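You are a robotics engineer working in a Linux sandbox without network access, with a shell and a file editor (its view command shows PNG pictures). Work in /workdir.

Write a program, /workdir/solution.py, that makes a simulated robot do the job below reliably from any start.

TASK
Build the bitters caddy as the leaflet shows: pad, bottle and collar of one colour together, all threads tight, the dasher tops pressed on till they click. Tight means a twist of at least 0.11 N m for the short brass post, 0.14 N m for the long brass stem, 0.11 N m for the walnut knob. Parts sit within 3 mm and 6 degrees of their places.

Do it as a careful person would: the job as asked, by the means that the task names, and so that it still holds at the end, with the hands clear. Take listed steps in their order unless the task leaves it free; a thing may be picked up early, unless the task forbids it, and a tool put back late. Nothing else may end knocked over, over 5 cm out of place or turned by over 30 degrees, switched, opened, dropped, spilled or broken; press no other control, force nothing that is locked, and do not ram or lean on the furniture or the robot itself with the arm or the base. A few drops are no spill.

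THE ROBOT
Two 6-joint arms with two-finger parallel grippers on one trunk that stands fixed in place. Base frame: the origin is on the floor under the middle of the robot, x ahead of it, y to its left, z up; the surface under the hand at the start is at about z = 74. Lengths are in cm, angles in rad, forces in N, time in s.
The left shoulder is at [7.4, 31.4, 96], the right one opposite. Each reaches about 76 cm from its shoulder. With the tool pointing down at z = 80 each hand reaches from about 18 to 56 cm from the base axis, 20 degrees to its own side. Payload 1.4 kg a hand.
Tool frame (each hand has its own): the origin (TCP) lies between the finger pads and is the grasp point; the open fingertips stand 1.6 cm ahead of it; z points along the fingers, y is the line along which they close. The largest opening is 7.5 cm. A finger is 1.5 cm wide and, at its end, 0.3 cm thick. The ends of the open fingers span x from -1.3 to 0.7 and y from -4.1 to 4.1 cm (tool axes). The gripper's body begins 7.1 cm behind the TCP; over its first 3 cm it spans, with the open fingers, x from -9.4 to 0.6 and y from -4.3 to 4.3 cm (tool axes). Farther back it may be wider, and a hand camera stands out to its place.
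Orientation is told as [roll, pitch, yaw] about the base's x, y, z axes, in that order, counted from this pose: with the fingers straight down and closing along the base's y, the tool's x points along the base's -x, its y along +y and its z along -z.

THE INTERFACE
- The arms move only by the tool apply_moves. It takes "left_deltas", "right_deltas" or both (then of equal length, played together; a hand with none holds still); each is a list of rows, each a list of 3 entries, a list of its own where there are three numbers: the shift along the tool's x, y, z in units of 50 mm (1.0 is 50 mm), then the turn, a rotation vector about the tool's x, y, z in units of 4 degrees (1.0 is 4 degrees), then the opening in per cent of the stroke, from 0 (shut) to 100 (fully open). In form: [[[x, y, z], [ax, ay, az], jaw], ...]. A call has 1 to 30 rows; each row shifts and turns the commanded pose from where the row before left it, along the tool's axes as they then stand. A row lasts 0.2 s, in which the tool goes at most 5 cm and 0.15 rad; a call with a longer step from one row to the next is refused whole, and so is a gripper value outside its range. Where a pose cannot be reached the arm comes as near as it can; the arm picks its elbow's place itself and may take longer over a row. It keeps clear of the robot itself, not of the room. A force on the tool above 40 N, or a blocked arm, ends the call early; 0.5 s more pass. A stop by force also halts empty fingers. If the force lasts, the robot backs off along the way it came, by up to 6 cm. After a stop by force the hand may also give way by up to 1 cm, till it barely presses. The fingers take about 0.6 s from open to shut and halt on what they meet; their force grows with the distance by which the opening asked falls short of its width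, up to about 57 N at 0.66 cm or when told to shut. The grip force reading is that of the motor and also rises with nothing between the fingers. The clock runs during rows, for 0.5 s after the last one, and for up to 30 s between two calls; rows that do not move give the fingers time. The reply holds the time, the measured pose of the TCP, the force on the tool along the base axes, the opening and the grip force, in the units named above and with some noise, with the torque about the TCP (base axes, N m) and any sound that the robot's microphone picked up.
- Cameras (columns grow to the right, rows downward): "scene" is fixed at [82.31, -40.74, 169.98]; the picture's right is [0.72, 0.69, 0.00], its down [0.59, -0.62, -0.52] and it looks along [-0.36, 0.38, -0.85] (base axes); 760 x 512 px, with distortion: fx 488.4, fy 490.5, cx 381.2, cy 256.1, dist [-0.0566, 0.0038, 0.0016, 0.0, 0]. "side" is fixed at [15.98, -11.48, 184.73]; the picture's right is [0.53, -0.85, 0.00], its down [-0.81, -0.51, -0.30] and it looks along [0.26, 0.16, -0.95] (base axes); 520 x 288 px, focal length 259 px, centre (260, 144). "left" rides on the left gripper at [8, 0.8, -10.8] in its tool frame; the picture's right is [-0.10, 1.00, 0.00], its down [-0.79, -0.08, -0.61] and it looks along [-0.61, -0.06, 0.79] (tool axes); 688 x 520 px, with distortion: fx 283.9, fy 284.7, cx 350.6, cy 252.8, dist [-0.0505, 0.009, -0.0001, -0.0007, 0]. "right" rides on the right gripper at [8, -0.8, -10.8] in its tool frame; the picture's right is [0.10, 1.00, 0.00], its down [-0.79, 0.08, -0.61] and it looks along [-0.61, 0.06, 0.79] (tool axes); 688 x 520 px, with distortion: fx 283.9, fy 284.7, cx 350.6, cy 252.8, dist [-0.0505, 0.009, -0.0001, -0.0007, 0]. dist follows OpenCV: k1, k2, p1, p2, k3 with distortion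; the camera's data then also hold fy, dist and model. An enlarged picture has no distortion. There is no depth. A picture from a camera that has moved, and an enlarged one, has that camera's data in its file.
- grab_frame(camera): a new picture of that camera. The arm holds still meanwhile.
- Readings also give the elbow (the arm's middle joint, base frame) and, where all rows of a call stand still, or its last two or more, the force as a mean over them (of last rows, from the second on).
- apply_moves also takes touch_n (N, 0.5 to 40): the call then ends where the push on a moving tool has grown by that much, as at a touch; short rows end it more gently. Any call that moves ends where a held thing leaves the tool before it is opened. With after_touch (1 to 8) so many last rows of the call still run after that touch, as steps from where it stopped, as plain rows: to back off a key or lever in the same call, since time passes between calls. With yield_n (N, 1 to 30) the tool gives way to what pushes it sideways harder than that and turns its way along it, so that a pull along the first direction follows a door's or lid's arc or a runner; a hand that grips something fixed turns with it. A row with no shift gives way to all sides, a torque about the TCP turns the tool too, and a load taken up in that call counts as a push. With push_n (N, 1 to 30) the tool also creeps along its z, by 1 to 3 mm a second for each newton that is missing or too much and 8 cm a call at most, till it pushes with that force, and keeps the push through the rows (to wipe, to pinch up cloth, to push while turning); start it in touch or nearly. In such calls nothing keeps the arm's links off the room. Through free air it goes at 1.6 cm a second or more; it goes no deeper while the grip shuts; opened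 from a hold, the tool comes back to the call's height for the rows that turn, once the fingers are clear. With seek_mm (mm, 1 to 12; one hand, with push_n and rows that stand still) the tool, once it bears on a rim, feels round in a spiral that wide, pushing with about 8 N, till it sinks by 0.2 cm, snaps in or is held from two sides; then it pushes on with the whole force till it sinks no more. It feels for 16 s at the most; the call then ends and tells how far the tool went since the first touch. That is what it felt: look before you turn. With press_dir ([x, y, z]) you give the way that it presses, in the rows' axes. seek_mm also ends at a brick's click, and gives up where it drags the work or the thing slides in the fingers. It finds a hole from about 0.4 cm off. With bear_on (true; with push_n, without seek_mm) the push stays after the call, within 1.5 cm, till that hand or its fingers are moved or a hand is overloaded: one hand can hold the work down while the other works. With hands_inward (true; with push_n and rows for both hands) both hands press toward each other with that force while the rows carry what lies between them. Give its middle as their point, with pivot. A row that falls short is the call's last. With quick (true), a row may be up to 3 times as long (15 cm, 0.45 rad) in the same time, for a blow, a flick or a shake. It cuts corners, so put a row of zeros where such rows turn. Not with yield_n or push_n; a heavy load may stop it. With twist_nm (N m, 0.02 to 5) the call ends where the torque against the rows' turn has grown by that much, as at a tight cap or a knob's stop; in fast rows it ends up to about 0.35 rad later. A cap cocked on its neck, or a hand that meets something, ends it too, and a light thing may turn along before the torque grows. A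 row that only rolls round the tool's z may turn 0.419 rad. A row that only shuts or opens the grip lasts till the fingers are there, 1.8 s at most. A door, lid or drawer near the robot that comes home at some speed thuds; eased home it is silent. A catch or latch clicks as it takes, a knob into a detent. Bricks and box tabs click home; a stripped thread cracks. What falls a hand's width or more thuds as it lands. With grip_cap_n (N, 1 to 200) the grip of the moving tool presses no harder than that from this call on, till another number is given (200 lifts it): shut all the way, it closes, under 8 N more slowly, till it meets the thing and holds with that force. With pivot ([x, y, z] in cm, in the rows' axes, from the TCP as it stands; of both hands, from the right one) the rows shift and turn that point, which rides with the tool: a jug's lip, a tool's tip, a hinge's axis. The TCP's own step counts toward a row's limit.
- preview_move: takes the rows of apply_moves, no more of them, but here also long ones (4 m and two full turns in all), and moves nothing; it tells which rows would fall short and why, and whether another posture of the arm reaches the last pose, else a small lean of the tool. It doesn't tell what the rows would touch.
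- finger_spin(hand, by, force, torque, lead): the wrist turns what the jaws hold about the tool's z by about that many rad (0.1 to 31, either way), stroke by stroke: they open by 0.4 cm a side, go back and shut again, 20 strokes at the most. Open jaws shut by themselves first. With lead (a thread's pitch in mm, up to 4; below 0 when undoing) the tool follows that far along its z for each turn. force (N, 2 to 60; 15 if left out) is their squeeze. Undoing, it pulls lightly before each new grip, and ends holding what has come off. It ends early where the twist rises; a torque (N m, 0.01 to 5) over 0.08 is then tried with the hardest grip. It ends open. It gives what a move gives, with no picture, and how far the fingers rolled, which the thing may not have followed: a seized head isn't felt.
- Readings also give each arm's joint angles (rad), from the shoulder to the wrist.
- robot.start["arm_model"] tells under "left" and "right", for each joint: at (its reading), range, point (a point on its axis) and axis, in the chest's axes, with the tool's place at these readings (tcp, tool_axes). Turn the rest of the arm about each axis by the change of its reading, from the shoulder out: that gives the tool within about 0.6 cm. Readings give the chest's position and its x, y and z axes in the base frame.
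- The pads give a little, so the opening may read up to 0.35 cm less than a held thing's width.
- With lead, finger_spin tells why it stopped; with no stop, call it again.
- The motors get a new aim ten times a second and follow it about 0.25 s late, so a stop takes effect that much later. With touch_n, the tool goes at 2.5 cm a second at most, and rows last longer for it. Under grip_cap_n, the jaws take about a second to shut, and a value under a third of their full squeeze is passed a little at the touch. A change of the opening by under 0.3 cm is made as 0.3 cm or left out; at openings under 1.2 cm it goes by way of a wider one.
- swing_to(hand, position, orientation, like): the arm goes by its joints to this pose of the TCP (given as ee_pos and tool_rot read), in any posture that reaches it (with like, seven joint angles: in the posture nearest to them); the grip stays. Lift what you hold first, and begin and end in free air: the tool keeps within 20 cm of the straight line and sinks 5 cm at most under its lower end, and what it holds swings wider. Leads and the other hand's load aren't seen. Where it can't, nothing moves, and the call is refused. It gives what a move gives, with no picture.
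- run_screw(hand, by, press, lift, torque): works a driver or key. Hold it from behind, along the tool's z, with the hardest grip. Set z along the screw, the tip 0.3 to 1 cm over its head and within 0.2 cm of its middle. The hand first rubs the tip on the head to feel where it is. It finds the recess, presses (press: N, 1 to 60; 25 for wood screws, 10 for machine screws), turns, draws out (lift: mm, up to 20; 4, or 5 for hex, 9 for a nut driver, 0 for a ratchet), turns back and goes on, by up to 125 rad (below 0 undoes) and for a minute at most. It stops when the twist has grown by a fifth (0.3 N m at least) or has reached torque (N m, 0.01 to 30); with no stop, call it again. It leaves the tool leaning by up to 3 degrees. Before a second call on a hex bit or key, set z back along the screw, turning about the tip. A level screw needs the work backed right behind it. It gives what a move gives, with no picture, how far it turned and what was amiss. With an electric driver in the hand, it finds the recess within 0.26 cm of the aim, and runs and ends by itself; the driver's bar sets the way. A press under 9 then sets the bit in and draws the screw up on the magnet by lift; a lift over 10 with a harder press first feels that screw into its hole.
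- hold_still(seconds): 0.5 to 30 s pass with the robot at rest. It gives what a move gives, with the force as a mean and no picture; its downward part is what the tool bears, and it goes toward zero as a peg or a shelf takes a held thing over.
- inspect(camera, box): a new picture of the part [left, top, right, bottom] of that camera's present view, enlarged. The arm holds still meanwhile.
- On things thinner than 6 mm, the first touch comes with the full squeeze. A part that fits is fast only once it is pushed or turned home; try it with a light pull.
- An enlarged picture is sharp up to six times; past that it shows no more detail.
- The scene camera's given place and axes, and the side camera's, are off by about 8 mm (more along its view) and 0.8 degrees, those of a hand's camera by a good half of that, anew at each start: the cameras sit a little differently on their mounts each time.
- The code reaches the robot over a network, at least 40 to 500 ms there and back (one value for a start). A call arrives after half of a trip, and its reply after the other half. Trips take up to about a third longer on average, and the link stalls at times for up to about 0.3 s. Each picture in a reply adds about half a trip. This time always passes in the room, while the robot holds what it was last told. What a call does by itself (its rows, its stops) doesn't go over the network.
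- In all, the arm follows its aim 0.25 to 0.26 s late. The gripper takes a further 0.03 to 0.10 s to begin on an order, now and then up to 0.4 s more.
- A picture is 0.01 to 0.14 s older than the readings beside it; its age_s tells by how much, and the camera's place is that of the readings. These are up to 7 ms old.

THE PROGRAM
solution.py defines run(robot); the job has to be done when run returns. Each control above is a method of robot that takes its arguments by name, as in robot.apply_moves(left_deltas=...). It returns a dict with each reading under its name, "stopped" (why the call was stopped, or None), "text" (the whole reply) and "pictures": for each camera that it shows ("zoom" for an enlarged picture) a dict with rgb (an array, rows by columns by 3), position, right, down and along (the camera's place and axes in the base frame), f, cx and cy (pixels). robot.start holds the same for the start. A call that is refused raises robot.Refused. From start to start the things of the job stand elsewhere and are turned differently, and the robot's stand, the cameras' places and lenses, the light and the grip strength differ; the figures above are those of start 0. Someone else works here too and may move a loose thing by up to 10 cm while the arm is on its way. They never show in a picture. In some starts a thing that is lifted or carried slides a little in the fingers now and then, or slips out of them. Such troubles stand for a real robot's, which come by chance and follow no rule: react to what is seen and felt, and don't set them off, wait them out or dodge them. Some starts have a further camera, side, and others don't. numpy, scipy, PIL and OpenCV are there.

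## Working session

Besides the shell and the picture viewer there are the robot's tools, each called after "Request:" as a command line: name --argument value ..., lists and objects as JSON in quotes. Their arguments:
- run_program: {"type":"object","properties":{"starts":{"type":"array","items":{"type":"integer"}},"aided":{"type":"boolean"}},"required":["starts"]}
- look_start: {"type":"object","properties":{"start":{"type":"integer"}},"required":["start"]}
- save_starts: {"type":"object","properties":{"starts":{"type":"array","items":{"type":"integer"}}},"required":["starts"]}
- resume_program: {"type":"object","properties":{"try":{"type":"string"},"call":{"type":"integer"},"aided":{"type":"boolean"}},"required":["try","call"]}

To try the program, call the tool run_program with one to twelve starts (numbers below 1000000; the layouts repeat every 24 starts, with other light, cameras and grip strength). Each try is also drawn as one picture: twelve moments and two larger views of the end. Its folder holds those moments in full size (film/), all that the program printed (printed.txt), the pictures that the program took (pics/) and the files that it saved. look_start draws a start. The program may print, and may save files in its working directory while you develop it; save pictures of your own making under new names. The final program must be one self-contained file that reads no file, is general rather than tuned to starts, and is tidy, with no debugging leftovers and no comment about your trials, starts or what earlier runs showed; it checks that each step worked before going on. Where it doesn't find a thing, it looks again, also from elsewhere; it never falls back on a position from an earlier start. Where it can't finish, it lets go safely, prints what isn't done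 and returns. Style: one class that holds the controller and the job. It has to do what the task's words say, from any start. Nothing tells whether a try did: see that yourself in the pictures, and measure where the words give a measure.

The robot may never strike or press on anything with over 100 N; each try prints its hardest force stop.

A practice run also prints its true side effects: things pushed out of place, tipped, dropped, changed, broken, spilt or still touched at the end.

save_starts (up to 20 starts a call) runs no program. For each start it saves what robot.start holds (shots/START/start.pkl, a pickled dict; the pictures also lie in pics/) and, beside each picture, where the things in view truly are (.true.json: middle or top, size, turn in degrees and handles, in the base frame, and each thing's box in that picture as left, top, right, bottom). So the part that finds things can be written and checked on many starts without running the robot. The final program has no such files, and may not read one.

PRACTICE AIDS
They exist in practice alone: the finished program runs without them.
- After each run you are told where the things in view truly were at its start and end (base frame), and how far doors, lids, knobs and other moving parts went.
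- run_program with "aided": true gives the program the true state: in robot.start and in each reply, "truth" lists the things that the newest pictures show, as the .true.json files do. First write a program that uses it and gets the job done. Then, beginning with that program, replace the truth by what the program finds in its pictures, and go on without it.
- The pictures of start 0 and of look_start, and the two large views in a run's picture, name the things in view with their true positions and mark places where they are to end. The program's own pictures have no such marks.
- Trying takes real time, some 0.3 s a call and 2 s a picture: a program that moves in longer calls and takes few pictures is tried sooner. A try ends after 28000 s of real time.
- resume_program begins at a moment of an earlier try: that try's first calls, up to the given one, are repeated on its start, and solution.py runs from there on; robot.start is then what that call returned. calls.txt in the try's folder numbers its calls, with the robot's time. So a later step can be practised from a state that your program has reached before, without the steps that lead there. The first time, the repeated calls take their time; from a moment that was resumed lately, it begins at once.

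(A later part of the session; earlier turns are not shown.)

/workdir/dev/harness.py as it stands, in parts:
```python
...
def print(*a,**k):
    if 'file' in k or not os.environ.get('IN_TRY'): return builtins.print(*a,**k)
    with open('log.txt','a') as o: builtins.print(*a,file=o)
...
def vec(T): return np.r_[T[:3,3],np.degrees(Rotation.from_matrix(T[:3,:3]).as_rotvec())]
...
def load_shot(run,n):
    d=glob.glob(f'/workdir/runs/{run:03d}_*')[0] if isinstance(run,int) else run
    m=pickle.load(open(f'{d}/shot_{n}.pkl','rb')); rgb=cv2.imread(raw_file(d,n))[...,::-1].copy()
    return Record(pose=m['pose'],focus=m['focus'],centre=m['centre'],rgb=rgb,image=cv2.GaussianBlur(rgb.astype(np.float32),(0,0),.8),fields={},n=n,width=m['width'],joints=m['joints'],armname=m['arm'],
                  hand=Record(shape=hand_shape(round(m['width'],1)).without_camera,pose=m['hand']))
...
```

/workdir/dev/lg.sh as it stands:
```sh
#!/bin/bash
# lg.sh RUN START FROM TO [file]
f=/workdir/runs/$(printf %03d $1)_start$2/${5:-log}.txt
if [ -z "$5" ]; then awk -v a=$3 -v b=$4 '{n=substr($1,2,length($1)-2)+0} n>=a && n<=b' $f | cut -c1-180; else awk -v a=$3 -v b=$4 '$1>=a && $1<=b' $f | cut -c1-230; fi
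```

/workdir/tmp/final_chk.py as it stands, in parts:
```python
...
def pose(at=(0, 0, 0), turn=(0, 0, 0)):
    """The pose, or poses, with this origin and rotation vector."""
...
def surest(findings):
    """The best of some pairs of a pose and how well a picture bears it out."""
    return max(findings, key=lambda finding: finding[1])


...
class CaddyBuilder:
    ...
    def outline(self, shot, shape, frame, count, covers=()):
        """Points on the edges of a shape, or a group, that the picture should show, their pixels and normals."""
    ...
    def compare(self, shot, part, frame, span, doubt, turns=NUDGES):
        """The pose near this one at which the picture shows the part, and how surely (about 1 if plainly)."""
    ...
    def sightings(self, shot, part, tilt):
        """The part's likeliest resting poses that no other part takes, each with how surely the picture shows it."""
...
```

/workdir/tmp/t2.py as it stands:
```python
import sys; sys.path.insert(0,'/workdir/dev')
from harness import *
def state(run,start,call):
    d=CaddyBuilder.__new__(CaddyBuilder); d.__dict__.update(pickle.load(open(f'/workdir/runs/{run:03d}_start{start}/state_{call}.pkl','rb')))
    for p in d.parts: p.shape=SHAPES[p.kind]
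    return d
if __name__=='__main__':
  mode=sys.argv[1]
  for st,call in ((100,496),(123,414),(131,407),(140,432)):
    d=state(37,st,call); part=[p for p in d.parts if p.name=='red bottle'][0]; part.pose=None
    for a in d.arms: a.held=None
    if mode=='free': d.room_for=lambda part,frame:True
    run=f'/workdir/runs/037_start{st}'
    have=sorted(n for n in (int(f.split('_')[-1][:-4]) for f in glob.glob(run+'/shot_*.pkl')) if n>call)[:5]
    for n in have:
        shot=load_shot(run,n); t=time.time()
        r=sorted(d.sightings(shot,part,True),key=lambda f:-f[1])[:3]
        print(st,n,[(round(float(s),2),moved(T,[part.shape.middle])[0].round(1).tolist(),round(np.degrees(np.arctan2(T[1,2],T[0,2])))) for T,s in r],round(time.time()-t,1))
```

```bash
cd /workdir; cat > tmp/t14.py <<'EOF'
import sys,re; sys.path.insert(0,'/workdir/tmp')
from t2 import *
R='/workdir/runs/045_start180'; d=state(45,180,415); part=[p for p in d.parts if p.kind=='plate'][0]; part.pose=None
tiles=[]
for n in (420,422,424,426,428,430,432):
    shot=load_shot(R,n); t=time.time()
    r=list(d.sightings(shot,part,0)); print(n,[(round(float(s),2),T[:3,3].round(1).tolist()) for T,s in r],round(time.time()-t,1))
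    T,s=surest(r); t=time.time()
    res=[d.compare(shot,part,T@pose(turn=[a,b,0]),1.3,[1,1,.6,.08,.08,.1]) for a,b in [(0,0),(.12,0),(-.12,0),(0,.12),(0,-.12)]]
    T,s=surest(res); print('   loose',np.round([x[1] for x in res],2),vec(T).round(1),round(time.time()-t,1))
    im=shot.rgb.copy(); P,uv,_=d.outline(shot,part.shape,T,300)
    for u in uv: cv2.circle(im,tuple(u.astype(int).tolist()),1,(255,0,255),-1)
    tiles.append(cv2.resize(im,(620,468)))
cv2.imwrite('/workdir/tmp/a.png',np.vstack([np.hstack(tiles[:3]),np.hstack(tiles[3:6])])[...,::-1])
EOF
python3 tmp/t14.py; dev/lg.sh 45 180 1830 1838; dev/lg.sh 45 180 1828 1838 trace; dev/lg.sh 45 178 505 600 | grep -v "saw .*bottle\|saw .*collar\|saw dasher\|saw knob" | grep -v stroke;  dev/lg.sh 45 178 524 532 trace
```

```text
420 [(0.37, [56.1, -25.7, 74.8]), (0.39, [56.2, -25.6, 74.1]), (0.23, [58.0, -33.9, 74.3]), (0.18, [46.3, -24.7, 74.3]), (0.19, [49.1, -34.7, 74.4])] 2.1
   loose [0.94 0.44 0.93 0.44 0.93] [ 56.  -25.6  74.8  -6.9   0.6   8.5] 0.3
422 [(0.47, [56.2, -25.5, 74.5]), (0.52, [56.2, -25.5, 74.3]), (0.23, [51.2, -26.3, 74.3]), (0.13, [58.7, 24.6, 74.1]), (0.27, [58.2, 24.9, 74.3])] 2.3
   loose [0.95 0.94 0.95 0.79 0.94] [ 56.1 -25.5  74.9  -6.7   0.7   8.6] 0.3
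424 [(0.38, [56.2, -25.7, 74.5]), (0.29, [56.2, -25.8, 74.3]), (0.24, [42.3, -27.2, 74.3]), (0.11, [41.2, -21.6, 74.2]), (0.17, [54.7, -17.5, 74.1])] 1.9
   loose [0.88 0.88 0.88 0.63 0.88] [ 56.  -25.9  74.8  -6.7   0.7   8.4] 0.3
426 [(0.37, [56.1, -25.6, 74.8]), (0.24, [57.8, -33.8, 74.5]), (0.18, [50.4, -25.3, 74.5]), (0.33, [56.1, -25.6, 74.1]), (0.11, [53.3, -33.3, 74.3])] 1.5
   loose [0.94 0.93 0.94 0.65 0.94] [ 56.1 -25.6  74.8  -6.8   0.7   8.5] 0.3
428 [(0.41, [56.1, -25.6, 74.8]), (0.43, [56.1, -25.5, 74.1]), (0.25, [46.6, -35.2, 74.2]), (0.25, [57.8, -33.8, 74.4]), (0.2, [46.5, -35.5, 74.3])] 2.7
   loose [0.94 0.45 0.94 0.94 0.94] [ 55.9 -25.6  74.7  -6.8   0.7   8.6] 0.3
430 [(0.38, [56.2, -26.0, 74.7]), (0.24, [57.6, -34.0, 74.8]), (0.26, [56.0, -25.8, 74.0]), (0.23, [55.0, -17.8, 74.2]), (0.25, [60.8, -36.0, 74.2])] 1.9
   loose [0.89 0.89 0.89 0.88 0.88] [ 56.1 -25.9  74.8  -6.9   0.7   8.3] 0.3
432 [(0.45, [56.0, -25.6, 74.9]), (0.36, [55.3, -25.5, 74.4]), (0.28, [63.8, -24.0, 74.8]), (0.28, [47.4, -35.7, 74.3]), (0.25, [54.3, -17.1, 74.0])] 2.8
   loose [0.96 0.96 0.96 0.96 0.74] [ 55.9 -25.6  74.7  -6.8   0.8   8.6] 0.3
[1830]   recognise plate None
[1832]   recognise plate None
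[1834]   recognise plate None
[1835] the left forearm leant on something, up to 16 N
[1836]   recognise plate None
[1837] STOPPED stopped in row 3 (left hand): the arm was blocked; the commanded pose is now the measured one
[1837] SETBACK stopped in row 3 (left hand): the arm was blocked; the commanded pose is now the measured one
[1837] ===== before regain t=4670 cpu=2095
[1837] install plate
1829 apply l 12 t 4650.1 [47.75, 34.66, 96.02] [-0.068, -0.279, -0.71] w 2.9 0.1 F [0.7, 0.0, 1.6] [0.05, 0.06, 0.06]
1831 apply l 6 t 4654.6 [36.95, 32.69, 97.27] [-0.065, -0.159, -0.733] w 2.9 0.0 F [1.4, 1.9, 0.8] [-0.05, -0.12, -0.08]
1833 apply l 6 t 4660.1 [22.82, 32.36, 97.64] [-0.08, -0.16, -0.758] w 2.9 0.0 F [3.9, -1.7, 1.3] [0.08, -0.05, 0.05]
1835 apply l 12 t 4667.1 [42.65, 50.09, 95.41] [-0.098, -0.38, -0.307] w 2.9 0.0 F [-10.7, -11.1, -2.9] [-0.13, 0.27, -0.05] the left forearm leant on something, up to 16 N
1837 apply l 5 t 4670.5 [41.16, 49.88, 94.99] [-0.098, -0.361, -0.293] w 2.9 0.1 F [-2.4, -0.8, -0.7] [-0.04, -0.02, 0.0] the left forearm leant on something, up to 11 N stopped in row 3 (left hand): the arm was blocked; the comma
1838 swing l 0 t 4671.4 [41.18, 49.83, 94.99] [-0.098, -0.361, -0.295] w 2.9 0.0 F [-0.1, -0.6, 0.3] [0.0, 0.02, -0.01]
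[531] right hand out of reach, approached as far as the arm can: row 1 (row 1: the arm can't take that pose from this posture; short by 0.0 cm and 0.052 rad)
[531] SETBACK the arm can't go that way
[531] ===== before regain t=1416 cpu=74
[532] install brass stem
[538]     caddy True 0.31 [-0.08 -0.01 -0.1  -0.03  0.34  0.04]
[556] right hand out of reach, approached as far as the arm can: row 1 (row 1: the arm can't take that pose from this posture; short by 0.0 cm and 0.052 rad)
[556] SETBACK the arm can't go that way
[556] ===== before regain t=1483 cpu=75
[557] install brass stem
[562]     caddy True 0.33 [-0.03  0.06 -0.    0.1   0.1  -0.11]
[580] right hand out of reach, approached as far as the arm can: row 1 (row 1: the arm can't take that pose from this posture; short by 0.0 cm and 0.052 rad)
[580] SETBACK the arm can't go that way
[580] ===== before regain t=1544 cpu=76
[581] install brass stem
[586]     caddy True 0.33 [ 0.02 -0.01  0.02  0.23  0.09 -0.17]
524 apply r 8 t 1399.8 [32.11, 0.37, 88.22] [0.024, 0.033, 2.061] w 1.8 59.5 F [-4.3, -5.9, 0.1] [0.27, -0.3, 0.12]
525 apply r 8 t 1402.4 [32.11, 0.34, 88.27] [0.002, 0.042, 1.541] w 1.8 59.6 F [-5.2, -5.5, 0.4] [-0.01, 0.06, 0.05]
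526 apply r 8 t 1405.0 [32.14, 0.3, 88.24] [-0.019, 0.04, 1.011] w 1.8 60.4 F [1.1, 0.8, -0.1] [0.1, 0.09, 0.11]
527 apply r 8 t 1407.7 [32.12, 0.21, 88.12] [-0.031, 0.026, 0.491] w 1.8 60.1 F [2.4, 2.5, 0.4] [0.28, 0.01, 0.12]
528 apply r 8 t 1410.3 [32.02, 0.15, 88.04] [-0.04, 0.002, -0.003] w 1.8 60.4 F [1.8, 1.7, 1.4] [0.23, 0.04, 0.31]
529 apply r 4 t 1412.1 [31.98, 0.14, 88.0] [-0.04, -0.007, -0.192] w 1.77 59.7 F [4.0, 2.9, 1.3] [0.18, 0.0, 0.35]
530 apply r 2 t 1413.6 [31.97, 0.15, 87.98] [-0.037, -0.008, -0.204] w 1.77 59.7 F [4.6, 5.0, 1.0] [-0.05, 0.16, 0.31]
531 apply r 2 t 1415.8 [31.88, 0.17, 87.97] [-0.039, -0.009, -0.199] w 3.09 0.2 F [0.22, -0.04, -0.06] [0.03, 0.01, 0.0] right hand out of reach, approached as far as the arm can: row 1 (row 1: the arm can't take that pose from th
532 apply r 10 t 1418.8 [32.42, 0.01, 93.28] [-0.038, -0.008, -0.209] w 3.09 0.1 F [-1.8, 0.7, -3.1] [0.0, -0.05, -0.04]
```

View /workdir/tmp/a.png

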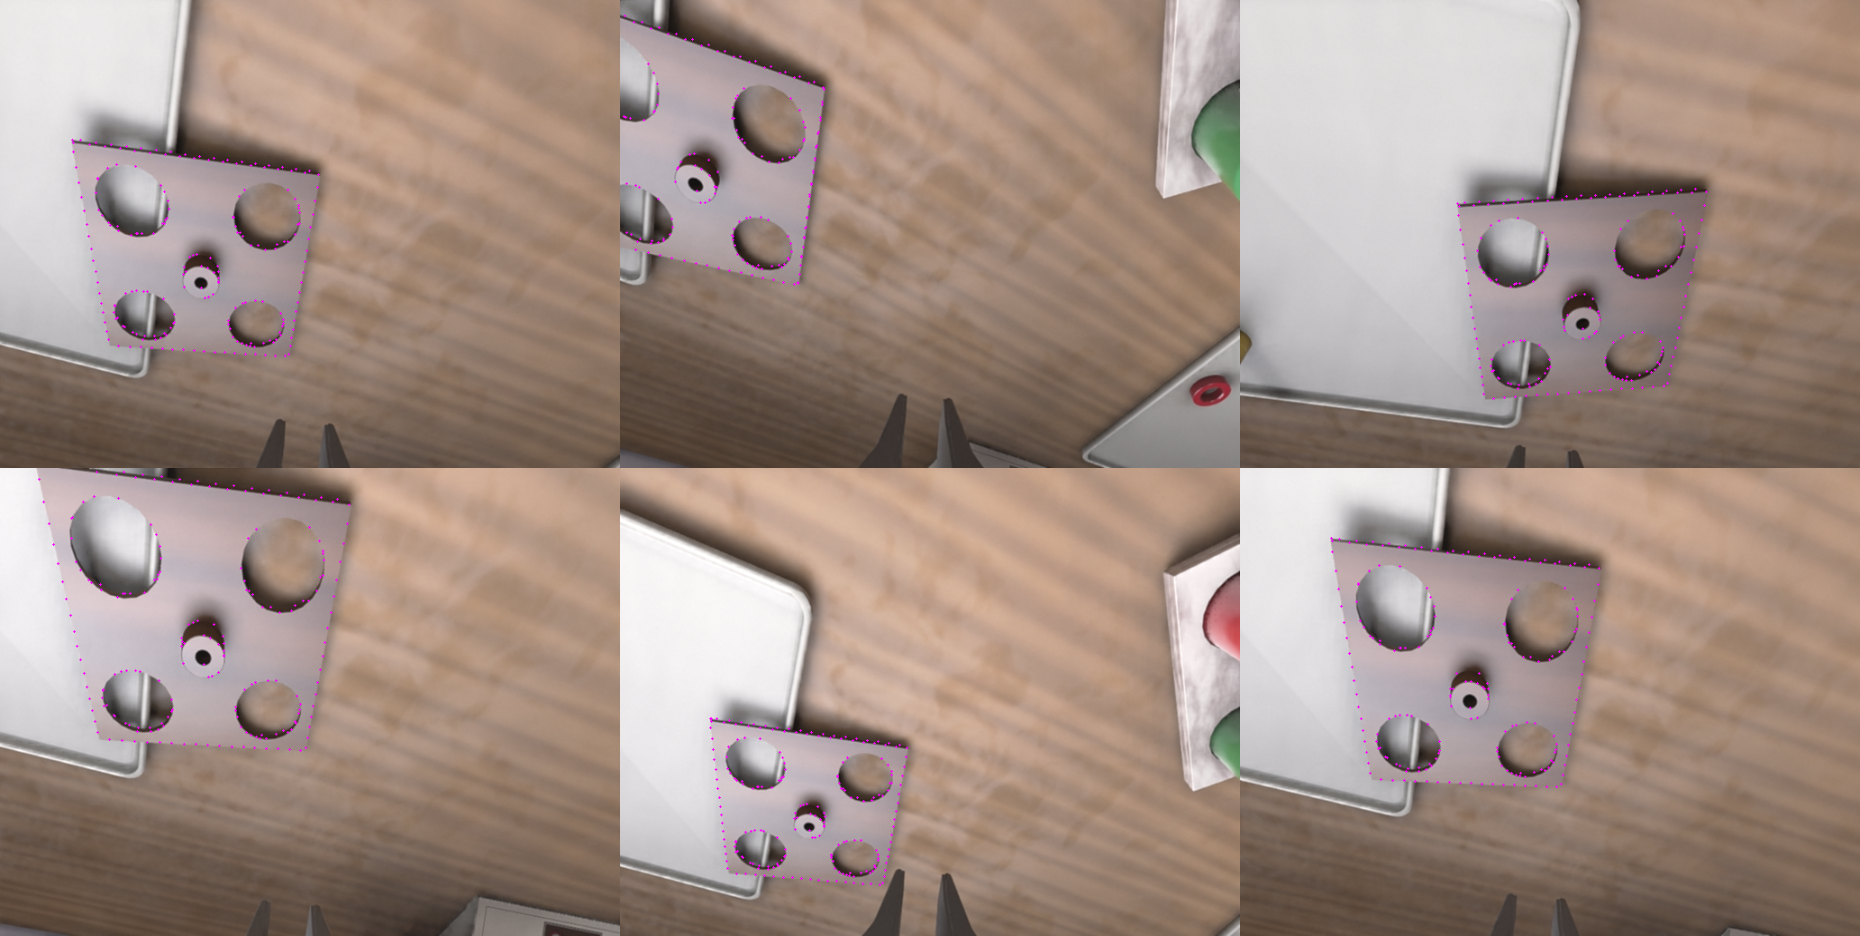

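```bash
cd /workdir; wc -l src/*; cat src/55_finding.py
```

```text
  189 src/10_geometry.py
   71 src/20_models.py
  235 src/30_arm.py
  262 src/40_sight.py
   69 src/50_setup.py
  109 src/55_finding.py
  311 src/60_handling.py
  103 src/70_job.py
 1349 total

    # ---- Finding the parts ----

    def likely_places(self, shot, part, tilt):
        """The poses at which the part might rest in the picture with this tilt, likeliest first."""
        shape = part.shape
        turns = np.arange(32) * np.pi / 16 if tilt else np.arange(15 if part.kind == "plate" else 1) * np.pi / 30
        rests = spin(Z, turns) @ resting(shape, tilt)
        tinted = cv2.blur(self.tinted(shot, part.colour), (41, 41))
        # A part that lies and has no colour is told from a tray's rim by having edges all ways.
        cornered = cv2.cornerMinEigenVal(shot.image.mean(2), 31).clip(0) ** 0.5 if tilt and not part.colour else None
        shifts, rows = grid(*[np.arange(-14, 14) / 4] * 2, [0]), [np.zeros((0, 5))]
        for tile in grid(np.arange(21, 70, 7), np.arange(-63, 71, 7), [TRAY - 0.25]):
            pixels = project(shot, tile + shifts + moved(rests[0], [shape.middle]))
            kept = sample(tinted, pixels)[:, 0] > 0.05
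            if kept.any():
                scores = np.array([self.scan(shot, shape, at, shifts[kept], 0.25, [shot.hand])
                                   for at in pose(tile) @ rests])
                weights = 1 if cornered is None else sample(cornered, pixels[kept])[:, 0]
                rows.append(np.c_[scores.max(0) * weights, scores.argmax(0), tile + shifts[kept]])
        rows = np.vstack(rows)
        for best in itertools.islice(peaks(rows[:, 0], rows[:, 2:], 1.5), 30):
            yield pose(rows[best, 2:]) @ rests[int(rows[best, 1])]

    def room_for(self, part, frame):
        """Whether the part can be at this pose, given that it may have pushed much smaller ones aside."""
        others = [other for other in self.known(part) if other.on or other.shape.radius > 0.5 * part.shape.radius]
        return self.clearance(part.shape, frame[None], others, 0)[0] > -0.2

    def sightings(self, shot, part, tilt):
        """The part's likeliest resting poses that no other part takes, each with how surely the picture shows it."""
        def shown(frame):
            return self.room_for(part, frame) * in_view(shot, moved(frame, part.shape.cloud), covers).mean()

        covers, turns = [shot.hand, *self.known(part)], np.r_[NUDGES, NUDGES + np.pi] if part.colour else HEADINGS
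        places = (frame for frame in self.likely_places(shot, part, tilt) if shown(frame) > 0.6)
        for frame in itertools.islice(places, 5):
            frame, sure = self.compare(shot, part, frame, 1.3, [1, 1, 0.3, 0.008, 0.008, 0.1], turns)
            yield frame, sure * min(1, shown(frame) / 0.9)

    def recognise(self, shots, part, least, fallen):
        """Gives a missing part the pose that the pictures show best, if they show it well enough."""
        best = None, least
        for tilt, shot in itertools.product([0] + FALLEN.get(part.kind, []) * fallen, shots):
            if best[1] < 0.95:
                best = surest([best, *self.sightings(shot, part, tilt)])
        part.pose = best[0]

    def overview(self, at, turn):
        """A list with a wide picture of the table round a place, or an empty one if no hand can take it."""
        arm = self.left if at[1] > WORK[1] else self.right
        self.park(self.other(arm))
        point = np.r_[at, TRAY + 1]
        if not self.view(arm, point, 36, turn, 0, TRAY + 14):
            return []
        return [self.look(arm, point + grid([-9, 9], [-9, 9], [0]), 4)]

    def survey(self):
        """Looks the table over, and knows the loose parts anew by the pictures, the most telling kinds first."""
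        shots = [shot for at in LOOKOUTS for shot in self.overview(at, 0)]
        loose = [part for part in self.parts if not part.on]
        for part in loose:
            self.lose(part)
        for part in sorted(loose, key=lambda part: list(KINDS).index(part.kind)):
            self.recognise(shots, part, 0.7, part.colour == "brass")

    def search(self, part, turn, least, fallen):
        """Looks for a part outward from where it was last seen, and for what it has pushed aside."""
        places = sorted([*LOOKOUTS, (50, 3), (28, -12), (28, 14)], key=lambda at: norm(at - part.last_seen))
        around = part.last_seen + [(0, 0), (0, 9), (0, -9), (8, 0), (-8, 0)]
        for at in [*around.clip([27, -55], [60, 60]), *places]:
            shots = self.overview(at, turn)
            self.recognise(shots, part, least, fallen)
            if part.pose is not None and lies(part.pose) and not part.colour:  # clutter may look like it from one side
                others = self.overview(part.pose[:2, 3], -turn)
                if not any(self.sight(shot, part, 1.3, [1, 1, 0.3, 0.008, 0.008, 0.1], 0.65) for shot in others):
                    part.pose = None
            if part.pose is not None:
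                for other in self.known(part):
                    if not (other.on or self.room_for(other, other.pose)):
                        self.lose(other)
                        self.recognise(shots, other, 0.7, bool(other.colour))
                return

    def find(self, part):
        """Searches from ever more sides, and in between sorts out anew which of the loose parts is which."""
        for turn, least, fallen in ((0, 0.85, bool(part.colour)), (0.7, 0.7, True), (-0.7, 0.6, True)):
            if part.pose is None:
                self.search(part, turn, least, fallen)
            if part.pose is None:
                self.survey()
        if part.pose is None:
            raise RuntimeError(f"the {part.name} isn't to be found")

    def find_caddy(self, arm):
        """Looks for what is built so far from further off, in case it has been pushed or turned."""
        for turn in (0, 0.8, -0.8):
            point = self.base.pose[:3, 3] + 4 * Z
            if self.view(arm, point, 38, turn, 0, TABLE + 22):
                shot = self.look(arm, point + grid([-8, 8], [-8, 8], [0]), 10)
                if self.sight_caddy(shot, 11, sorted(np.arange(-7, 8) * 0.1, key=abs)):
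                    return
        raise RuntimeError("the caddy isn't to be found")

    @staticmethod
    def lose(part):
        if part.pose is not None:
            part.last_seen = part.pose[:2, 3]
        part.pose, part.on, part.done, part.hemmed = None, False, False, False
```

```bash
cd /workdir; cat src/10_geometry.py src/20_models.py src/30_arm.py
```

```text
"""Builds the bitters caddy with two soft arms, guided by their hand cameras.

Lengths are in cm, angles in rad, and a pose is a 4 x 4 matrix. Every part is a solid model whose
edges are fitted to the pictures. The same models tell what hides what, and what would touch what.
"""
import itertools
from functools import lru_cache
from types import SimpleNamespace as Record

import cv2
import numpy as np
from numpy.linalg import inv, norm
from scipy.optimize import least_squares
from scipy.spatial import ConvexHull
from scipy.spatial.transform import Rotation

X, Y, Z = np.eye(3)
LEVEL = np.array([X, Y])
QUARTERS, HEADINGS = np.arange(4) * np.pi / 2, np.arange(24) * np.pi / 12
NUDGES = np.array([0, 0.07, -0.07, 0.16, -0.16])
FINGERS_DOWN = np.diag([-1.0, 1.0, -1.0, 1.0])


def pose(at=(0, 0, 0), turn=(0, 0, 0)):
    """The pose, or poses, with this origin and rotation vector."""
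    at, turn = np.broadcast_arrays(np.array(at, float), np.array(turn, float))
    result = np.tile(np.eye(4), at.shape[:-1] + (1, 1))
    result[..., :3, 3] = at
    result[..., :3, :3] = Rotation.from_rotvec(turn.reshape(-1, 3).copy()).as_matrix().reshape(at.shape + (3,))
    return result


def spin(axis, angles):
    return pose(turn=np.multiply.outer(angles, axis))


def moved(frame, points):
    return np.asarray(points, float) @ frame[..., :3, :3].swapaxes(-1, -2) + frame[..., None, :3, 3]


def difference(start, end):
    """Shift and rotation vector, along the outer axes, that lead from one pose to another."""
    turn = end[..., :3, :3] @ start[..., :3, :3].swapaxes(-1, -2)
    shift = end[..., :3, 3] - start[..., :3, 3]
    return np.concatenate([shift, Rotation.from_matrix(turn.reshape(-1, 3, 3)).as_rotvec().reshape(shift.shape)], -1)


def stepped(start, steps):
    """The poses that these differences lead to."""
    return pose(start[:3, 3] + steps[..., :3], steps[..., 3:]) @ pose(-start[:3, 3]) @ start


def grid(*axes):
    return np.array(list(itertools.product(*axes)), float)


def lathe(*profile, at=(0, 0), sides=48):
    """Corners of a convex round piece, from its (radius, height) pairs."""
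    angles = np.arange(sides) * 2 * np.pi / sides
    return np.array([(at[0] + r * np.cos(a), at[1] + r * np.sin(a), z) for r, z in profile for a in angles])


def along_edges(starts, ends, count):
    """Evenly spread points on a set of edges, and the edges' directions there."""
    lengths = norm(ends - starts, axis=1)
    total = np.cumsum(lengths)
    marks = (np.arange(count) + 0.5) * total[-1] / count
    which = np.searchsorted(total, marks)
    ways = (ends - starts)[which] / lengths[which, None]
    return ends[which] - ways * (total[which] - marks)[:, None], ways


def solid(pieces, holes=()):
    """A model made of convex pieces less convex holes, each given by its corners."""
    planes, edges = [], []
    for number, corners in enumerate([*pieces, *holes]):
        hull = ConvexHull(corners)
        planes.append(np.unique(hull.equations.round(6), axis=0))
        face, corner = np.nonzero(hull.neighbors > np.arange(len(hull.neighbors))[:, None])
        found = np.stack([corners[hull.simplices[face, corner - 1]], corners[hull.simplices[face, corner - 2]],
                          hull.equations[face, :3], hull.equations[hull.neighbors[face, corner], :3]], 1)
        flatness = (found[:, 2] * found[:, 3]).sum(1)
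        edges.append(found[flatness < (0.99999 if number < len(pieces) else 0.8)])
    skin = np.vstack(edges[:len(pieces)])
    cloud = np.vstack([along_edges(skin[:, 0], skin[:, 1], 233)[0], *(p[::1 + len(p) // 24] for p in pieces)])
    middle = (cloud.min(0) + cloud.max(0)) / 2
    return Record(pieces=planes[:len(pieces)], holes=planes[len(pieces):], edges=np.vstack(edges), cloud=cloud,
                  middle=middle, radius=norm(cloud - middle, axis=1).max(), height=cloud[:, 2].max())


def resting(shape, tilt):
    """The pose of a shape that rests on the ground with its middle over the origin and its top tilted toward x."""
    frame = spin(Y, tilt) @ pose(-shape.middle)
    return pose(-Z * moved(frame, shape.cloud)[:, 2].min()) @ frame


def lies(frame):
    return frame[2, 2] < 0.6


def hidden(shape, points, eye):
    """Which points the shape hides from the eye, all in the shape's own frame."""
    def inside(planes, margin):
        depth = points @ planes[:, :3].T + planes[:, 3] + margin
        rate = (eye - points) @ planes[:, :3].T + 1e-12
        return (np.where(rate < 0, -depth / rate, 0).max(1).clip(0), np.where(rate > 0, -depth / rate, 1).min(1))

    gaps = [inside(planes, -0.02) for planes in shape.holes]
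    result = np.zeros(len(points), bool)
    for planes in shape.pieces:
        enter, leave = inside(planes, 0.015)
        blocked = enter < leave
        for begin, end in gaps:
            blocked &= (begin > enter) | (end < leave)
        result |= blocked
    return result


def outside(shape, points):
    """About how far the points lie outside the shape, leaving its holes out of account."""
    return np.min([(points @ planes[:, :3].T + planes[:, 3]).max(-1) for planes in shape.pieces], 0)


def project(shot, points):
    local = (points - shot.pose[:3, 3]) @ shot.pose[:3, :3]
    return local[..., :2] / local[..., 2:].clip(0.1) * shot.focus + shot.centre


def in_view(shot, points, covers):
    """Which points lie within the picture with nothing before them."""
    pixels = project(shot, points)
    seen = ((pixels > 4) & (pixels < np.array(shot.image.shape[1::-1]) - 5)).all(1)
    for cover in covers:
        local = moved(inv(cover.pose), np.vstack([points, shot.pose[:3, 3]]))
        rays = (local[:-1] - local[-1]) / norm(local[:-1] - local[-1], axis=1, keepdims=True)
        near = seen & (norm(np.cross(rays, cover.shape.middle - local[-1]), axis=1) < cover.shape.radius)
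        if near.any():
            seen[near] = ~hidden(cover.shape, local[:-1][near], local[-1])
    return seen


def peaks(scores, places, apart):
    """The indices of the highest scores whose places lie apart, best first."""
    left = np.ones(len(scores), bool)
    while left.any():
        best = np.where(left, scores, -np.inf).argmax()
        left &= norm(places - places[best], axis=1) > apart
        yield best


def surest(findings):
    """The best of some pairs of a pose and how well a picture bears it out."""
    return max(findings, key=lambda finding: finding[1])


def sample(image, pixels):
    pixels = np.asarray(pixels, np.float32).reshape(len(pixels), -1, 2)
    return cv2.remap(image, pixels, None, cv2.INTER_LINEAR, borderMode=cv2.BORDER_CONSTANT)


def kinematics(chain, joints):
    """The tool's pose and Jacobian for one or many sets of joint angles."""
    angles = (np.asarray(joints) - chain.rest)[..., None, None]
    links = np.eye(4) + np.sin(angles) * chain.twists + (1 - np.cos(angles)) * (chain.twists @ chain.twists)
    frames = list(itertools.accumulate(np.moveaxis(links, -3, 0), np.matmul, initial=chain.foot))
    tool = frames[-1] @ chain.tool
    lines = np.stack(frames[1:], -3)[..., :3, :] @ chain.lines
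    sweep = np.cross(lines[..., 0], tool[..., None, :3, 3] - lines[..., 1])
    return tool, np.concatenate([sweep, lines[..., 0]], -1).swapaxes(-1, -2)


def joints_for(chain, tools, joints, limits=(-9, 9)):
    """Joint angles for one or many tool poses, found from a guess, and whether they get there."""
    scale = np.array([1, 1, 1, 15, 15, 15])
    for _ in range(25):
        now, jacobian = kinematics(chain, joints)
        miss, jacobian = difference(now, tools) * scale, jacobian * scale[:, None]
        if abs(miss).max() < 1e-4:
            break
        step = np.linalg.solve(jacobian.swapaxes(-1, -2) @ jacobian + 0.3 * np.eye(6),
                               jacobian.swapaxes(-1, -2) @ miss[..., None])[..., 0]
        joints = np.clip(joints + step / np.maximum(1, abs(step).max(-1, keepdims=True) / 0.4), *limits)
    return joints, norm(miss, axis=-1) < 0.02


def aimed(point, heading, lean, spot):
    """Tool poses that bring a spot of the tool to a point, leaning outward along a heading."""
    return pose(point) @ spin(Z, heading) @ spin(-Y, lean) @ FINGERS_DOWN @ pose(-np.asarray(spot))


TABLE, TRAY = 74.0, 74.5
WORK = np.array([31.0, 1.0])  # where the base is built on
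LOOKOUTS = [(30, -22), (44, -22), (58, -22), (58, -42), (44, -42), (30, -40),
            (30, 28), (44, 28), (57, 28), (57, 49), (44, 49), (30, 47)]
POCKETS = {"blue": (-4.1, 4.1), "green": (4.1, 4.1), "red": (4.1, -4.1), "orange": (-4.1, -4.1)}
HUES = {"blue": (220, 25, 0.4), "green": (135, 35, 0.27), "red": (347, 17, 0.43), "orange": (24, 12, 0.6),
        "brass": (45, 15, 0.35)}
SHAPES = {
    "base": solid([grid([-7.5, 7.5], [-7.5, 7.5], [0.25, 2]), lathe((0.4, 2), (0.4, 2.62), (0.3, 2.8))],
                  [lathe((1.89, 1.22), (2.07, 2), at=at) for at in POCKETS.values()]),
    "plate": solid([grid([-7, 7], [-7, 7], [0, 0.4]), lathe((1.18, 0.4), (1.18, 1.8))],
                   [lathe((0.44, 0), (0.44, 1.8))] + [lathe((2.13, 0), (2.13, 0.4), at=at) for at in POCKETS.values()]),
    "post": solid([lathe((0.94, 0), (0.94, 3.6)), lathe((0.4, 3.6), (0.4, 6.02), (0.3, 6.2))]),
    "stem": solid([lathe((0.95, 0), (0.95, 7)), lathe((0.4, 7), (0.4, 7.62), (0.3, 7.8))]),
    "knob": solid([lathe((1.6, 0), *((0.9 + 0.7 * np.cos(a), 1.9 + 0.7 * np.sin(a))
                                     for a in np.linspace(0, np.pi / 2, 7)))]),
    "bottle": solid([lathe((1.99, 0), (1.99, 6.8), (1.3, 8.4)), lathe((0.9, 8.4), (0.9, 10.8))],
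                    [lathe((0.54, 8.5), (0.54, 10.8))]),
    "collar": solid([lathe((1.64, 0), (1.64, 1.1))], [lathe((1.06, 0), (1.06, 1.1))]),
    "dasher": solid([lathe((1.25, 0), (1.25, 1.18)), lathe((1.25, 1.18), (1.25, 1.49), (0.4, 1.9)),
                     lathe((0.4, 1.9), (0.25, 3))]),
}
# For each kind of part: the height on its axis where it is held, its width there, and the squeeze in N; how far above
# its seat it is lined up, meets its host, and rests once slipped on; and the share of its edges that pictures show.
KINDS = {kind: Record(**dict(zip(("hold", "width", "squeeze", "hovers", "meets", "rests", "clear"), values)))
         for kind, values in {"plate": (1.25, 2.36, 60, 8, 2.6, 0, 0.85),
                              "bottle": (9.6, 1.8, 50, 2.8, 0.78, 0, 0.55),
                              "stem": (5.6, 1.9, 45, 3, 0.8, 0.37, 0.8),
                              "collar": (0.8, 3.28, 25, 4.8, 2.6, 0, 0.75),
                              "knob": (1.1, 3.2, 30, 4.2, 0.8, 0.75, 0.95),
                              "post": (2.6, 1.87, 35, 3, 0.8, 0.37, 0.75),
                              "dasher": (0.95, 2.5, 200, 3.6, 1.18, 0.3, 0.7)}.items()}
# For each thread: the twist in N m that counts as tight, and a squeeze at which the fingers slip soon after it.
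THREADS = {"post": (0.11, 200), "stem": (0.14, 200), "knob": (0.11, 30)}
# For each kind of part that can topple: the tilts at which it comes to rest.
SIDEWAYS = np.pi / 2
FALLEN = {"bottle": [SIDEWAYS], "stem": [SIDEWAYS], "knob": [SIDEWAYS], "post": [SIDEWAYS], "dasher": [SIDEWAYS, 2.16]}
STEEPEST, ASKEW = 0.7, -0.84  # the hand's greatest lean over the table, and its lean against a part to be stood up
PITCH = 0.125
TRUNK = Record(pose=np.eye(4), shape=solid([grid([-15, 16], [-45, 45], [82, 87.5])] + [
    lathe((5.5, 87), (5.5, 106), at=(7.4, y), sides=12) for y in (31.4, -31.4)]))  # a shelf and two shoulders
RIMS = Record(pose=np.eye(4), shape=solid([grid([37, 70], [-70, 70], [TABLE, TABLE + 1.5])]))  # where trays may be
PAD = np.array([0.05, 0, 1.1])  # the spot between the fingertips that holds things


@lru_cache(maxsize=None)
def hand_shape(width, tips_only=False):
    """The gripper in its tool frame, at this opening."""
    def level(z, thick):
        return grid([0.65, max(-0.465 - 0.92 * (1.6 - z), -7.5)], [width / 2, width / 2 + thick], [z])

    def pair(*levels):
        return [np.vstack(levels) * [1, side, 1] for side in (1, -1)]

    if tips_only:
        return solid(pair(level(1.6, 0.27), level(0.2, 0.522)))
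    fingers = pair(level(1.6, 0.27), level(-1.1, 0.755)) + pair(level(-1.1, 0.755), level(-4, 2), level(-7.1, 2.5))
    body = np.vstack([grid([0.65], [-4.3, 4.3], [-7.1, -26]), grid([-9.7], [-4.3, 4.3], [-5.3, -26])])
    camera = np.vstack([grid([6.5, 10], [-2.5, 2.5], [-9.2, -13.5]), grid([0], [-1.5, 1.5], [-13, -16])])
    shape = solid([*fingers, body, camera])
    shape.without_camera = Record(pieces=shape.pieces[:-1], holes=[], middle=shape.middle, radius=shape.radius)
    return shape


JOINTS = [0, 1, 3, 4, 5, 6]
PLAY = np.array([5, 12, 12, 9, 4, 7]) * 1e-3          # how far friction lets each joint lag behind its aim
SHAKE = np.array([3, 13, -10, 5, 7, 7]) * 1e-3        # a to and fro of the aims that just overcomes that friction
STIFFNESS = np.array([80, 80, 80, 25, 10, 10]) * 100  # N cm per rad
STROKE = 7.5


class CaddyBuilder:
    """The arms' controller, their sight, and the job."""

    def __init__(self, robot):
        self.robot, self.reply = robot, robot.start
        self.left, self.right = self.arms = self.new_arm("left", 1), self.new_arm("right", -1)
        self.parts = []
        self.stands = 0  # how often the base has been moved
        self.base = self.new_part("base", None, None, (0, 0, 0))
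        self.base.on = self.base.done = True
        self.setbacks, self.chance = 0, np.random.default_rng(0)  # setbacks in a step give other ways a chance
        self.new_part("post", "brass", self.base, (0, 0, 2))
        bottles = [self.new_part("bottle", colour, self.base, (*at, 1.22)) for colour, at in POCKETS.items()]
        plate = self.new_part("plate", None, self.base, (0, 0, 5.6))
        stem = self.new_part("stem", "brass", plate, (0, 0, 1.8))
        for bottle in bottles:
            self.new_part("collar", bottle.colour, bottle, (0, 0, 8.2))
        for bottle in bottles:
            self.new_part("dasher", None, bottle, (0, 0, 9.6))
        self.new_part("knob", None, stem, (0, 0, 7))

    def new_part(self, kind, colour, host, seat):
        """Adds a part, in the leaflet's order. Its pose is None while it isn't known where it is."""
        place = (host.place if host else np.eye(4)) @ pose(seat)
        self.parts.append(Record(kind=kind, colour=colour, name=f"{colour or ''} {kind}".strip(), shape=SHAPES[kind],
                                 host=host, seat=pose(seat), place=place, pose=None, last_seen=WORK, missed=[],
                                 hemmed=False, on=False, done=False))
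        return self.parts[-1]

    # ---- Arms ----

    def new_arm(self, name, side):
        start = self.robot.start
        model = {key: np.array(value, float) for key, value in start["arm_model"][name].items()}
        axes = model["axis"][JOINTS] / norm(model["axis"][JOINTS], axis=1, keepdims=True)
        points = model["point"][JOINTS]
        twists = np.zeros((6, 4, 4))
        twists[:, :3, :3] = np.cross(np.eye(3), axes[:, None])
        twists[:, :3, 3] = np.cross(points, axes)
        read = Record(rest=model["at"][JOINTS], twists=twists, foot=pose(start["chest position"]),
                      lines=np.stack([np.c_[axes, np.zeros(6)], np.c_[points, np.ones(6)]], -1),
                      tool=pose(model["tcp"], Rotation.from_matrix(model["tool_axes"].T).as_rotvec()))
        limits = model["range"][JOINTS].T + [[0.08], [-0.08]]
        limits[0, 2] = 0.6  # the elbow stays bent
        picture = start["pictures"][name]
        arm = Record(name=name, side=side, read=read, true=read, limits=limits, lens=dict(picture, rgb=None),
                     size=picture["rgb"].shape[1::-1], shoulder=points[0] + start["chest position"],
                     command=self.read_pose(name), joints=read.rest, goal=read.rest, play=np.zeros(6),
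                     bias=np.zeros(6), opening=STROKE, width=STROKE, held=None, adrift=False, views=[])
        arm.mount = arm.read_mount = arm.finger_mount = inv(arm.command) @ self.camera_pose(picture)
        return arm

    def read_pose(self, name):
        turn = Rotation.from_euler("xyz", self.reply[name + "_tool_rot"]).as_rotvec()
        return pose(self.reply[name + "_ee_pos"], turn) @ FINGERS_DOWN

    def note(self, reply):
        self.reply = reply
        for arm in self.arms:
            guess = np.array(reply[arm.name + "_joint angles"])[JOINTS]
            arm.joints = joints_for(arm.read, self.read_pose(arm.name), guess)[0]
            arm.width = reply[arm.name + "_grip_width"]

    @staticmethod
    def tool(arm):
        """Where the tool truly is, as far as the calibration tells."""
        return kinematics(arm.true, arm.joints)[0]

    def reach(self, arm, tools, guess=None):
        if guess is None:
            way = tools[..., :2, 3] - arm.shoulder[:2]
            guess = np.tile([0, 0.5, 1.5, 0.9, np.pi / 2, 0], way.shape[:-1] + (1,))
            guess[..., 0] = np.arctan2(way[..., 1], way[..., 0]) * arm.read.lines[0, 2, 0]
        return joints_for(arm.true, tools, guess, arm.limits)

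    def send(self, arm, aims):
        """Leads the commanded pose through these joint angles, one row each."""
        tools = [arm.command]
        for tool in kinematics(arm.read, np.array(aims))[0]:
            step = difference(tools[-1], tool)
            steps = np.linspace(0, step, 2 + int(max(norm(step[:3]) / 4.9, norm(step[3:]) / 0.145)))[1:]
            tools.extend(stepped(tools[-1], steps))
        del tools[0]
        for first in range(0, len(tools), 30):
            ends = tools[first:first + 30]
            steps = difference(np.eye(4), inv([arm.command, *ends[:-1]]) @ np.array(ends))
            rows = [[list(step[:3] / 5), list(step[3:] / np.radians(4)), 100 * arm.opening / STROKE]
                    for step in steps.round(7)]
            arm.command = ends[-1]
            self.play(arm, rows)

    def play(self, arm, rows, **options):
        self.note(self.robot.apply_moves(**{arm.name + "_deltas": rows}, **options))
        heard = self.reply["text"].partition("heard:")[2].partition("\n")[0]
        if arm.held and arm.held.kind == "dasher" and ("snap" in heard or "click" in heard):
            arm.held.on = True
        if self.reply["stopped"] or "out of reach" in self.reply["text"]:
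            arm.command, arm.goal, arm.adrift = self.read_pose(arm.name), arm.joints, True
            raise RuntimeError(self.reply["stopped"] or "the arm can't go that way")

    def follow(self, arm, path, force=(0, 0, 0), shake=None):
        """Moves along joint angles, aiming ahead by the friction's lag and by the force wanted (one, or one a row).

        With a shake, given for the first and last row, the aims go to and fro so that no joint sticks.
        """
        pushes = np.broadcast_to(force, (len(path), 3))[:, None] @ kinematics(arm.true, np.array(path))[1][:, :3]
        aims = []
        for number, (goal, push) in enumerate(zip(path, pushes[:, 0] / STIFFNESS)):
            arm.play = np.clip(arm.play + 6 * (goal - arm.goal), -PLAY, PLAY) * (shake is None)
            swing = 0 if shake is None else np.interp(number + 1, [0, len(path)], shake) * (-1) ** number
            arm.goal = goal
            aims.append(goal + arm.play + swing * SHAKE + arm.bias + push)
        self.send(arm, aims)

    @staticmethod
    def eased(arm, corners, speed):
        """Rows of joint angles through the corners, with a soft start and end."""
        dense = np.vstack([np.linspace(a, b, 9)[:-1] for a, b in zip(corners, corners[1:])] + [corners[-1]])
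        tools = kinematics(arm.read, dense)[0]
        steps = difference(tools[:-1], tools[1:])
        efforts = np.max([norm(steps[:, :3], axis=1) / 4.2, norm(steps[:, 3:], axis=1) / 0.125,
                          abs(np.diff(dense, axis=0)).max(1) / 0.16], 0)
        marks = np.r_[0, np.cumsum(efforts + 1e-9)]
        count = int(1.5 * marks[-1] / speed) + 2
        times = np.arange(1, count + 1) / count
        return np.array([np.interp((3 - 2 * times) * times ** 2 * marks[-1], marks, joint) for joint in dense.T]).T

    def line(self, arm, tool, speed=0.4, **options):
        """Moves the tool straight to a pose."""
        start = kinematics(arm.true, arm.goal)[0]
        tools = stepped(start, np.linspace(0, difference(start, tool), 7))
        corners = self.reach(arm, tools, np.tile(arm.goal, (7, 1)))[0]
        self.follow(arm, self.eased(arm, corners, speed), **options)

    def settle(self, arm, tolerance=0.25):
        """Lets the arm come to rest on its goal in free air, and learns how far it sags there."""
        misses = []
        for number in range(8):
            self.follow(arm, [arm.goal] * 14, shake=(3.2, 0))
            arm.bias = arm.bias + (arm.goal - arm.joints) / (1.4 + 0.6 * number)
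            misses.append(norm(difference(self.tool(arm), kinematics(arm.true, arm.goal)[0])[:3] * [1, 1, 0.7]))
            if misses[-1] < tolerance * 1.12 ** number:
                break
            if number > 1 and min(misses[-3:]) > 0.6:
                arm.goal, arm.bias, arm.adrift = arm.joints, np.zeros(6), True
                raise RuntimeError("something is in the hand's way")
        self.misses = misses

    def anchor(self, arm):
        """Sets the commanded pose anew, in free air, since grips and stops shift it by an unknown amount."""
        arm.command, arm.goal, arm.bias, arm.adrift = self.read_pose(arm.name), arm.joints, np.zeros(6), False
        at, turn, joints = (self.reply[arm.name + key] for key in ("_ee_pos", "_tool_rot", "_joint angles"))
        self.note(self.robot.swing_to(hand=arm.name, position=at, orientation=turn, like=joints))

    def grip(self, arm, opening, force=200):
        arm.adrift |= arm.opening == 0
        arm.opening = min(opening, STROKE)
        self.play(arm, [[[0, 0, 0], [0, 0, 0], 100 * arm.opening / STROKE]] * 2, grip_cap_n=force)

    def clearance(self, shape, frames, things, floor=TRAY):
        """For each of the shape's poses, about its distance from the things and the floor."""
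        clouds = moved(frames, shape.cloud)
        least = np.minimum(clouds[..., 2].min(1) - floor, 3)
        for thing in things:
            near = norm(clouds - moved(thing.pose, [thing.shape.middle]), axis=2).min(1) < thing.shape.radius + 6
            if near.any():
                from_thing = outside(thing.shape, moved(inv(thing.pose), clouds[near]))
                from_shape = outside(shape, moved(inv(frames[near]) @ thing.pose, thing.shape.cloud))
                least[near] = np.min([least[near], from_thing.min(1), from_shape.min(1)], 0)
        return least

    def other(self, arm):
        return self.right if arm is self.left else self.left

    def obstacles(self, arm, *ignored):
        """All that stands about, with the other hand and its load."""
        other = self.other(arm)
        if other.held:
            other.held.pose = self.tool(other) @ other.grasp
        hand = Record(shape=hand_shape(round(other.width * 2) / 2), pose=self.tool(other))
        return [hand, TRUNK, *self.known(arm.held, *ignored)]

    def rate(self, arm, tools, opening, things, floor=TRAY):
        """Joint angles for each tool pose, and a cost: high for strain or little room, infinite where it can't be."""
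        joints, reached = self.reach(arm, tools)
        costs = np.full(len(tools), np.inf)
        if reached.any():
            room = self.clearance(hand_shape(opening), tools[reached], things, floor)
            spare = np.minimum(joints - arm.limits[0], arm.limits[1] - joints)
            strain = (8 * (abs(joints[:, 2] - 1.7) - 0.65).clip(0) ** 2 + 3 * (abs(joints[:, 3]) - 1.2).clip(0) ** 2
                      + 0.5 * (joints[:, 4] - np.pi / 2) ** 2 + 0.1 * joints[:, 5] ** 2
                      + 30 * ((0.15 - spare).clip(0) ** 2).sum(1))
            costs[reached] = strain[reached] + 4 * (0.7 - room).clip(0) ** 2 + np.where(room < 0, np.inf, 0)
        return joints, costs + 0.15 * np.clip(self.setbacks - 1, 0, 4) * self.chance.random(len(tools))

    @staticmethod
    def cheapest(costs, trouble):
        if not np.isfinite(costs).any():
            raise RuntimeError(trouble)
        return costs.argmin()

    def travel(self, arm, goal):
        """Goes to these joint angles by the lowest arch that keeps hand and load clear."""
        if arm.adrift:
            self.anchor(arm)
        things = self.obstacles(arm)
        ways = []
        for rise, fall in sorted(grid(*[[0, 0.1, 0.22, 0.4]] * 2).tolist(), key=sum):
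            raised = np.clip([arm.goal, goal] + np.outer([rise, fall], [0, -1, 0, 1, 0, 0]), *arm.limits)
            path = self.eased(arm, [arm.goal, *raised, goal], 1)
            tools = kinematics(arm.true, np.vstack([arm.goal, self.eased(arm, [arm.goal, *raised, goal], 0.6)]))[0]
            room = self.clearance(hand_shape(round(arm.width * 2) / 2), tools, things)
            if arm.held:
                room = np.minimum(room, self.clearance(arm.held.shape, tools @ arm.grasp, things))
            wanted = np.minimum(2, np.min([room[end] + 0.3 * norm(tools[:, :3, 3] - tools[end, :3, 3], axis=1)
                                           for end in (0, -1)], 0) - 0.1)
            ways.append(((room - wanted).min(), path))
            if ways[-1][0] >= 0:
                break
        if max(way[0] for way in ways) < -0.3: self.tell("  TIGHT WAY", max(way[0] for way in ways))
        self.follow(arm, max(ways, key=lambda way: way[0])[1])

    def go(self, arm, tool):
        for guess in (None, arm.goal):
            joints, reached = self.reach(arm, tool, guess)
            if reached:
                return self.travel(arm, joints)
        raise RuntimeError("the hand can't get there")

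    def park(self, arm):
        joints = self.reach(arm, aimed([24, 42 * arm.side, 99], 0.6 * arm.side, 0, Z))[0]
        if abs(joints - arm.goal).max() > 0.15:
            self.travel(arm, joints)
```

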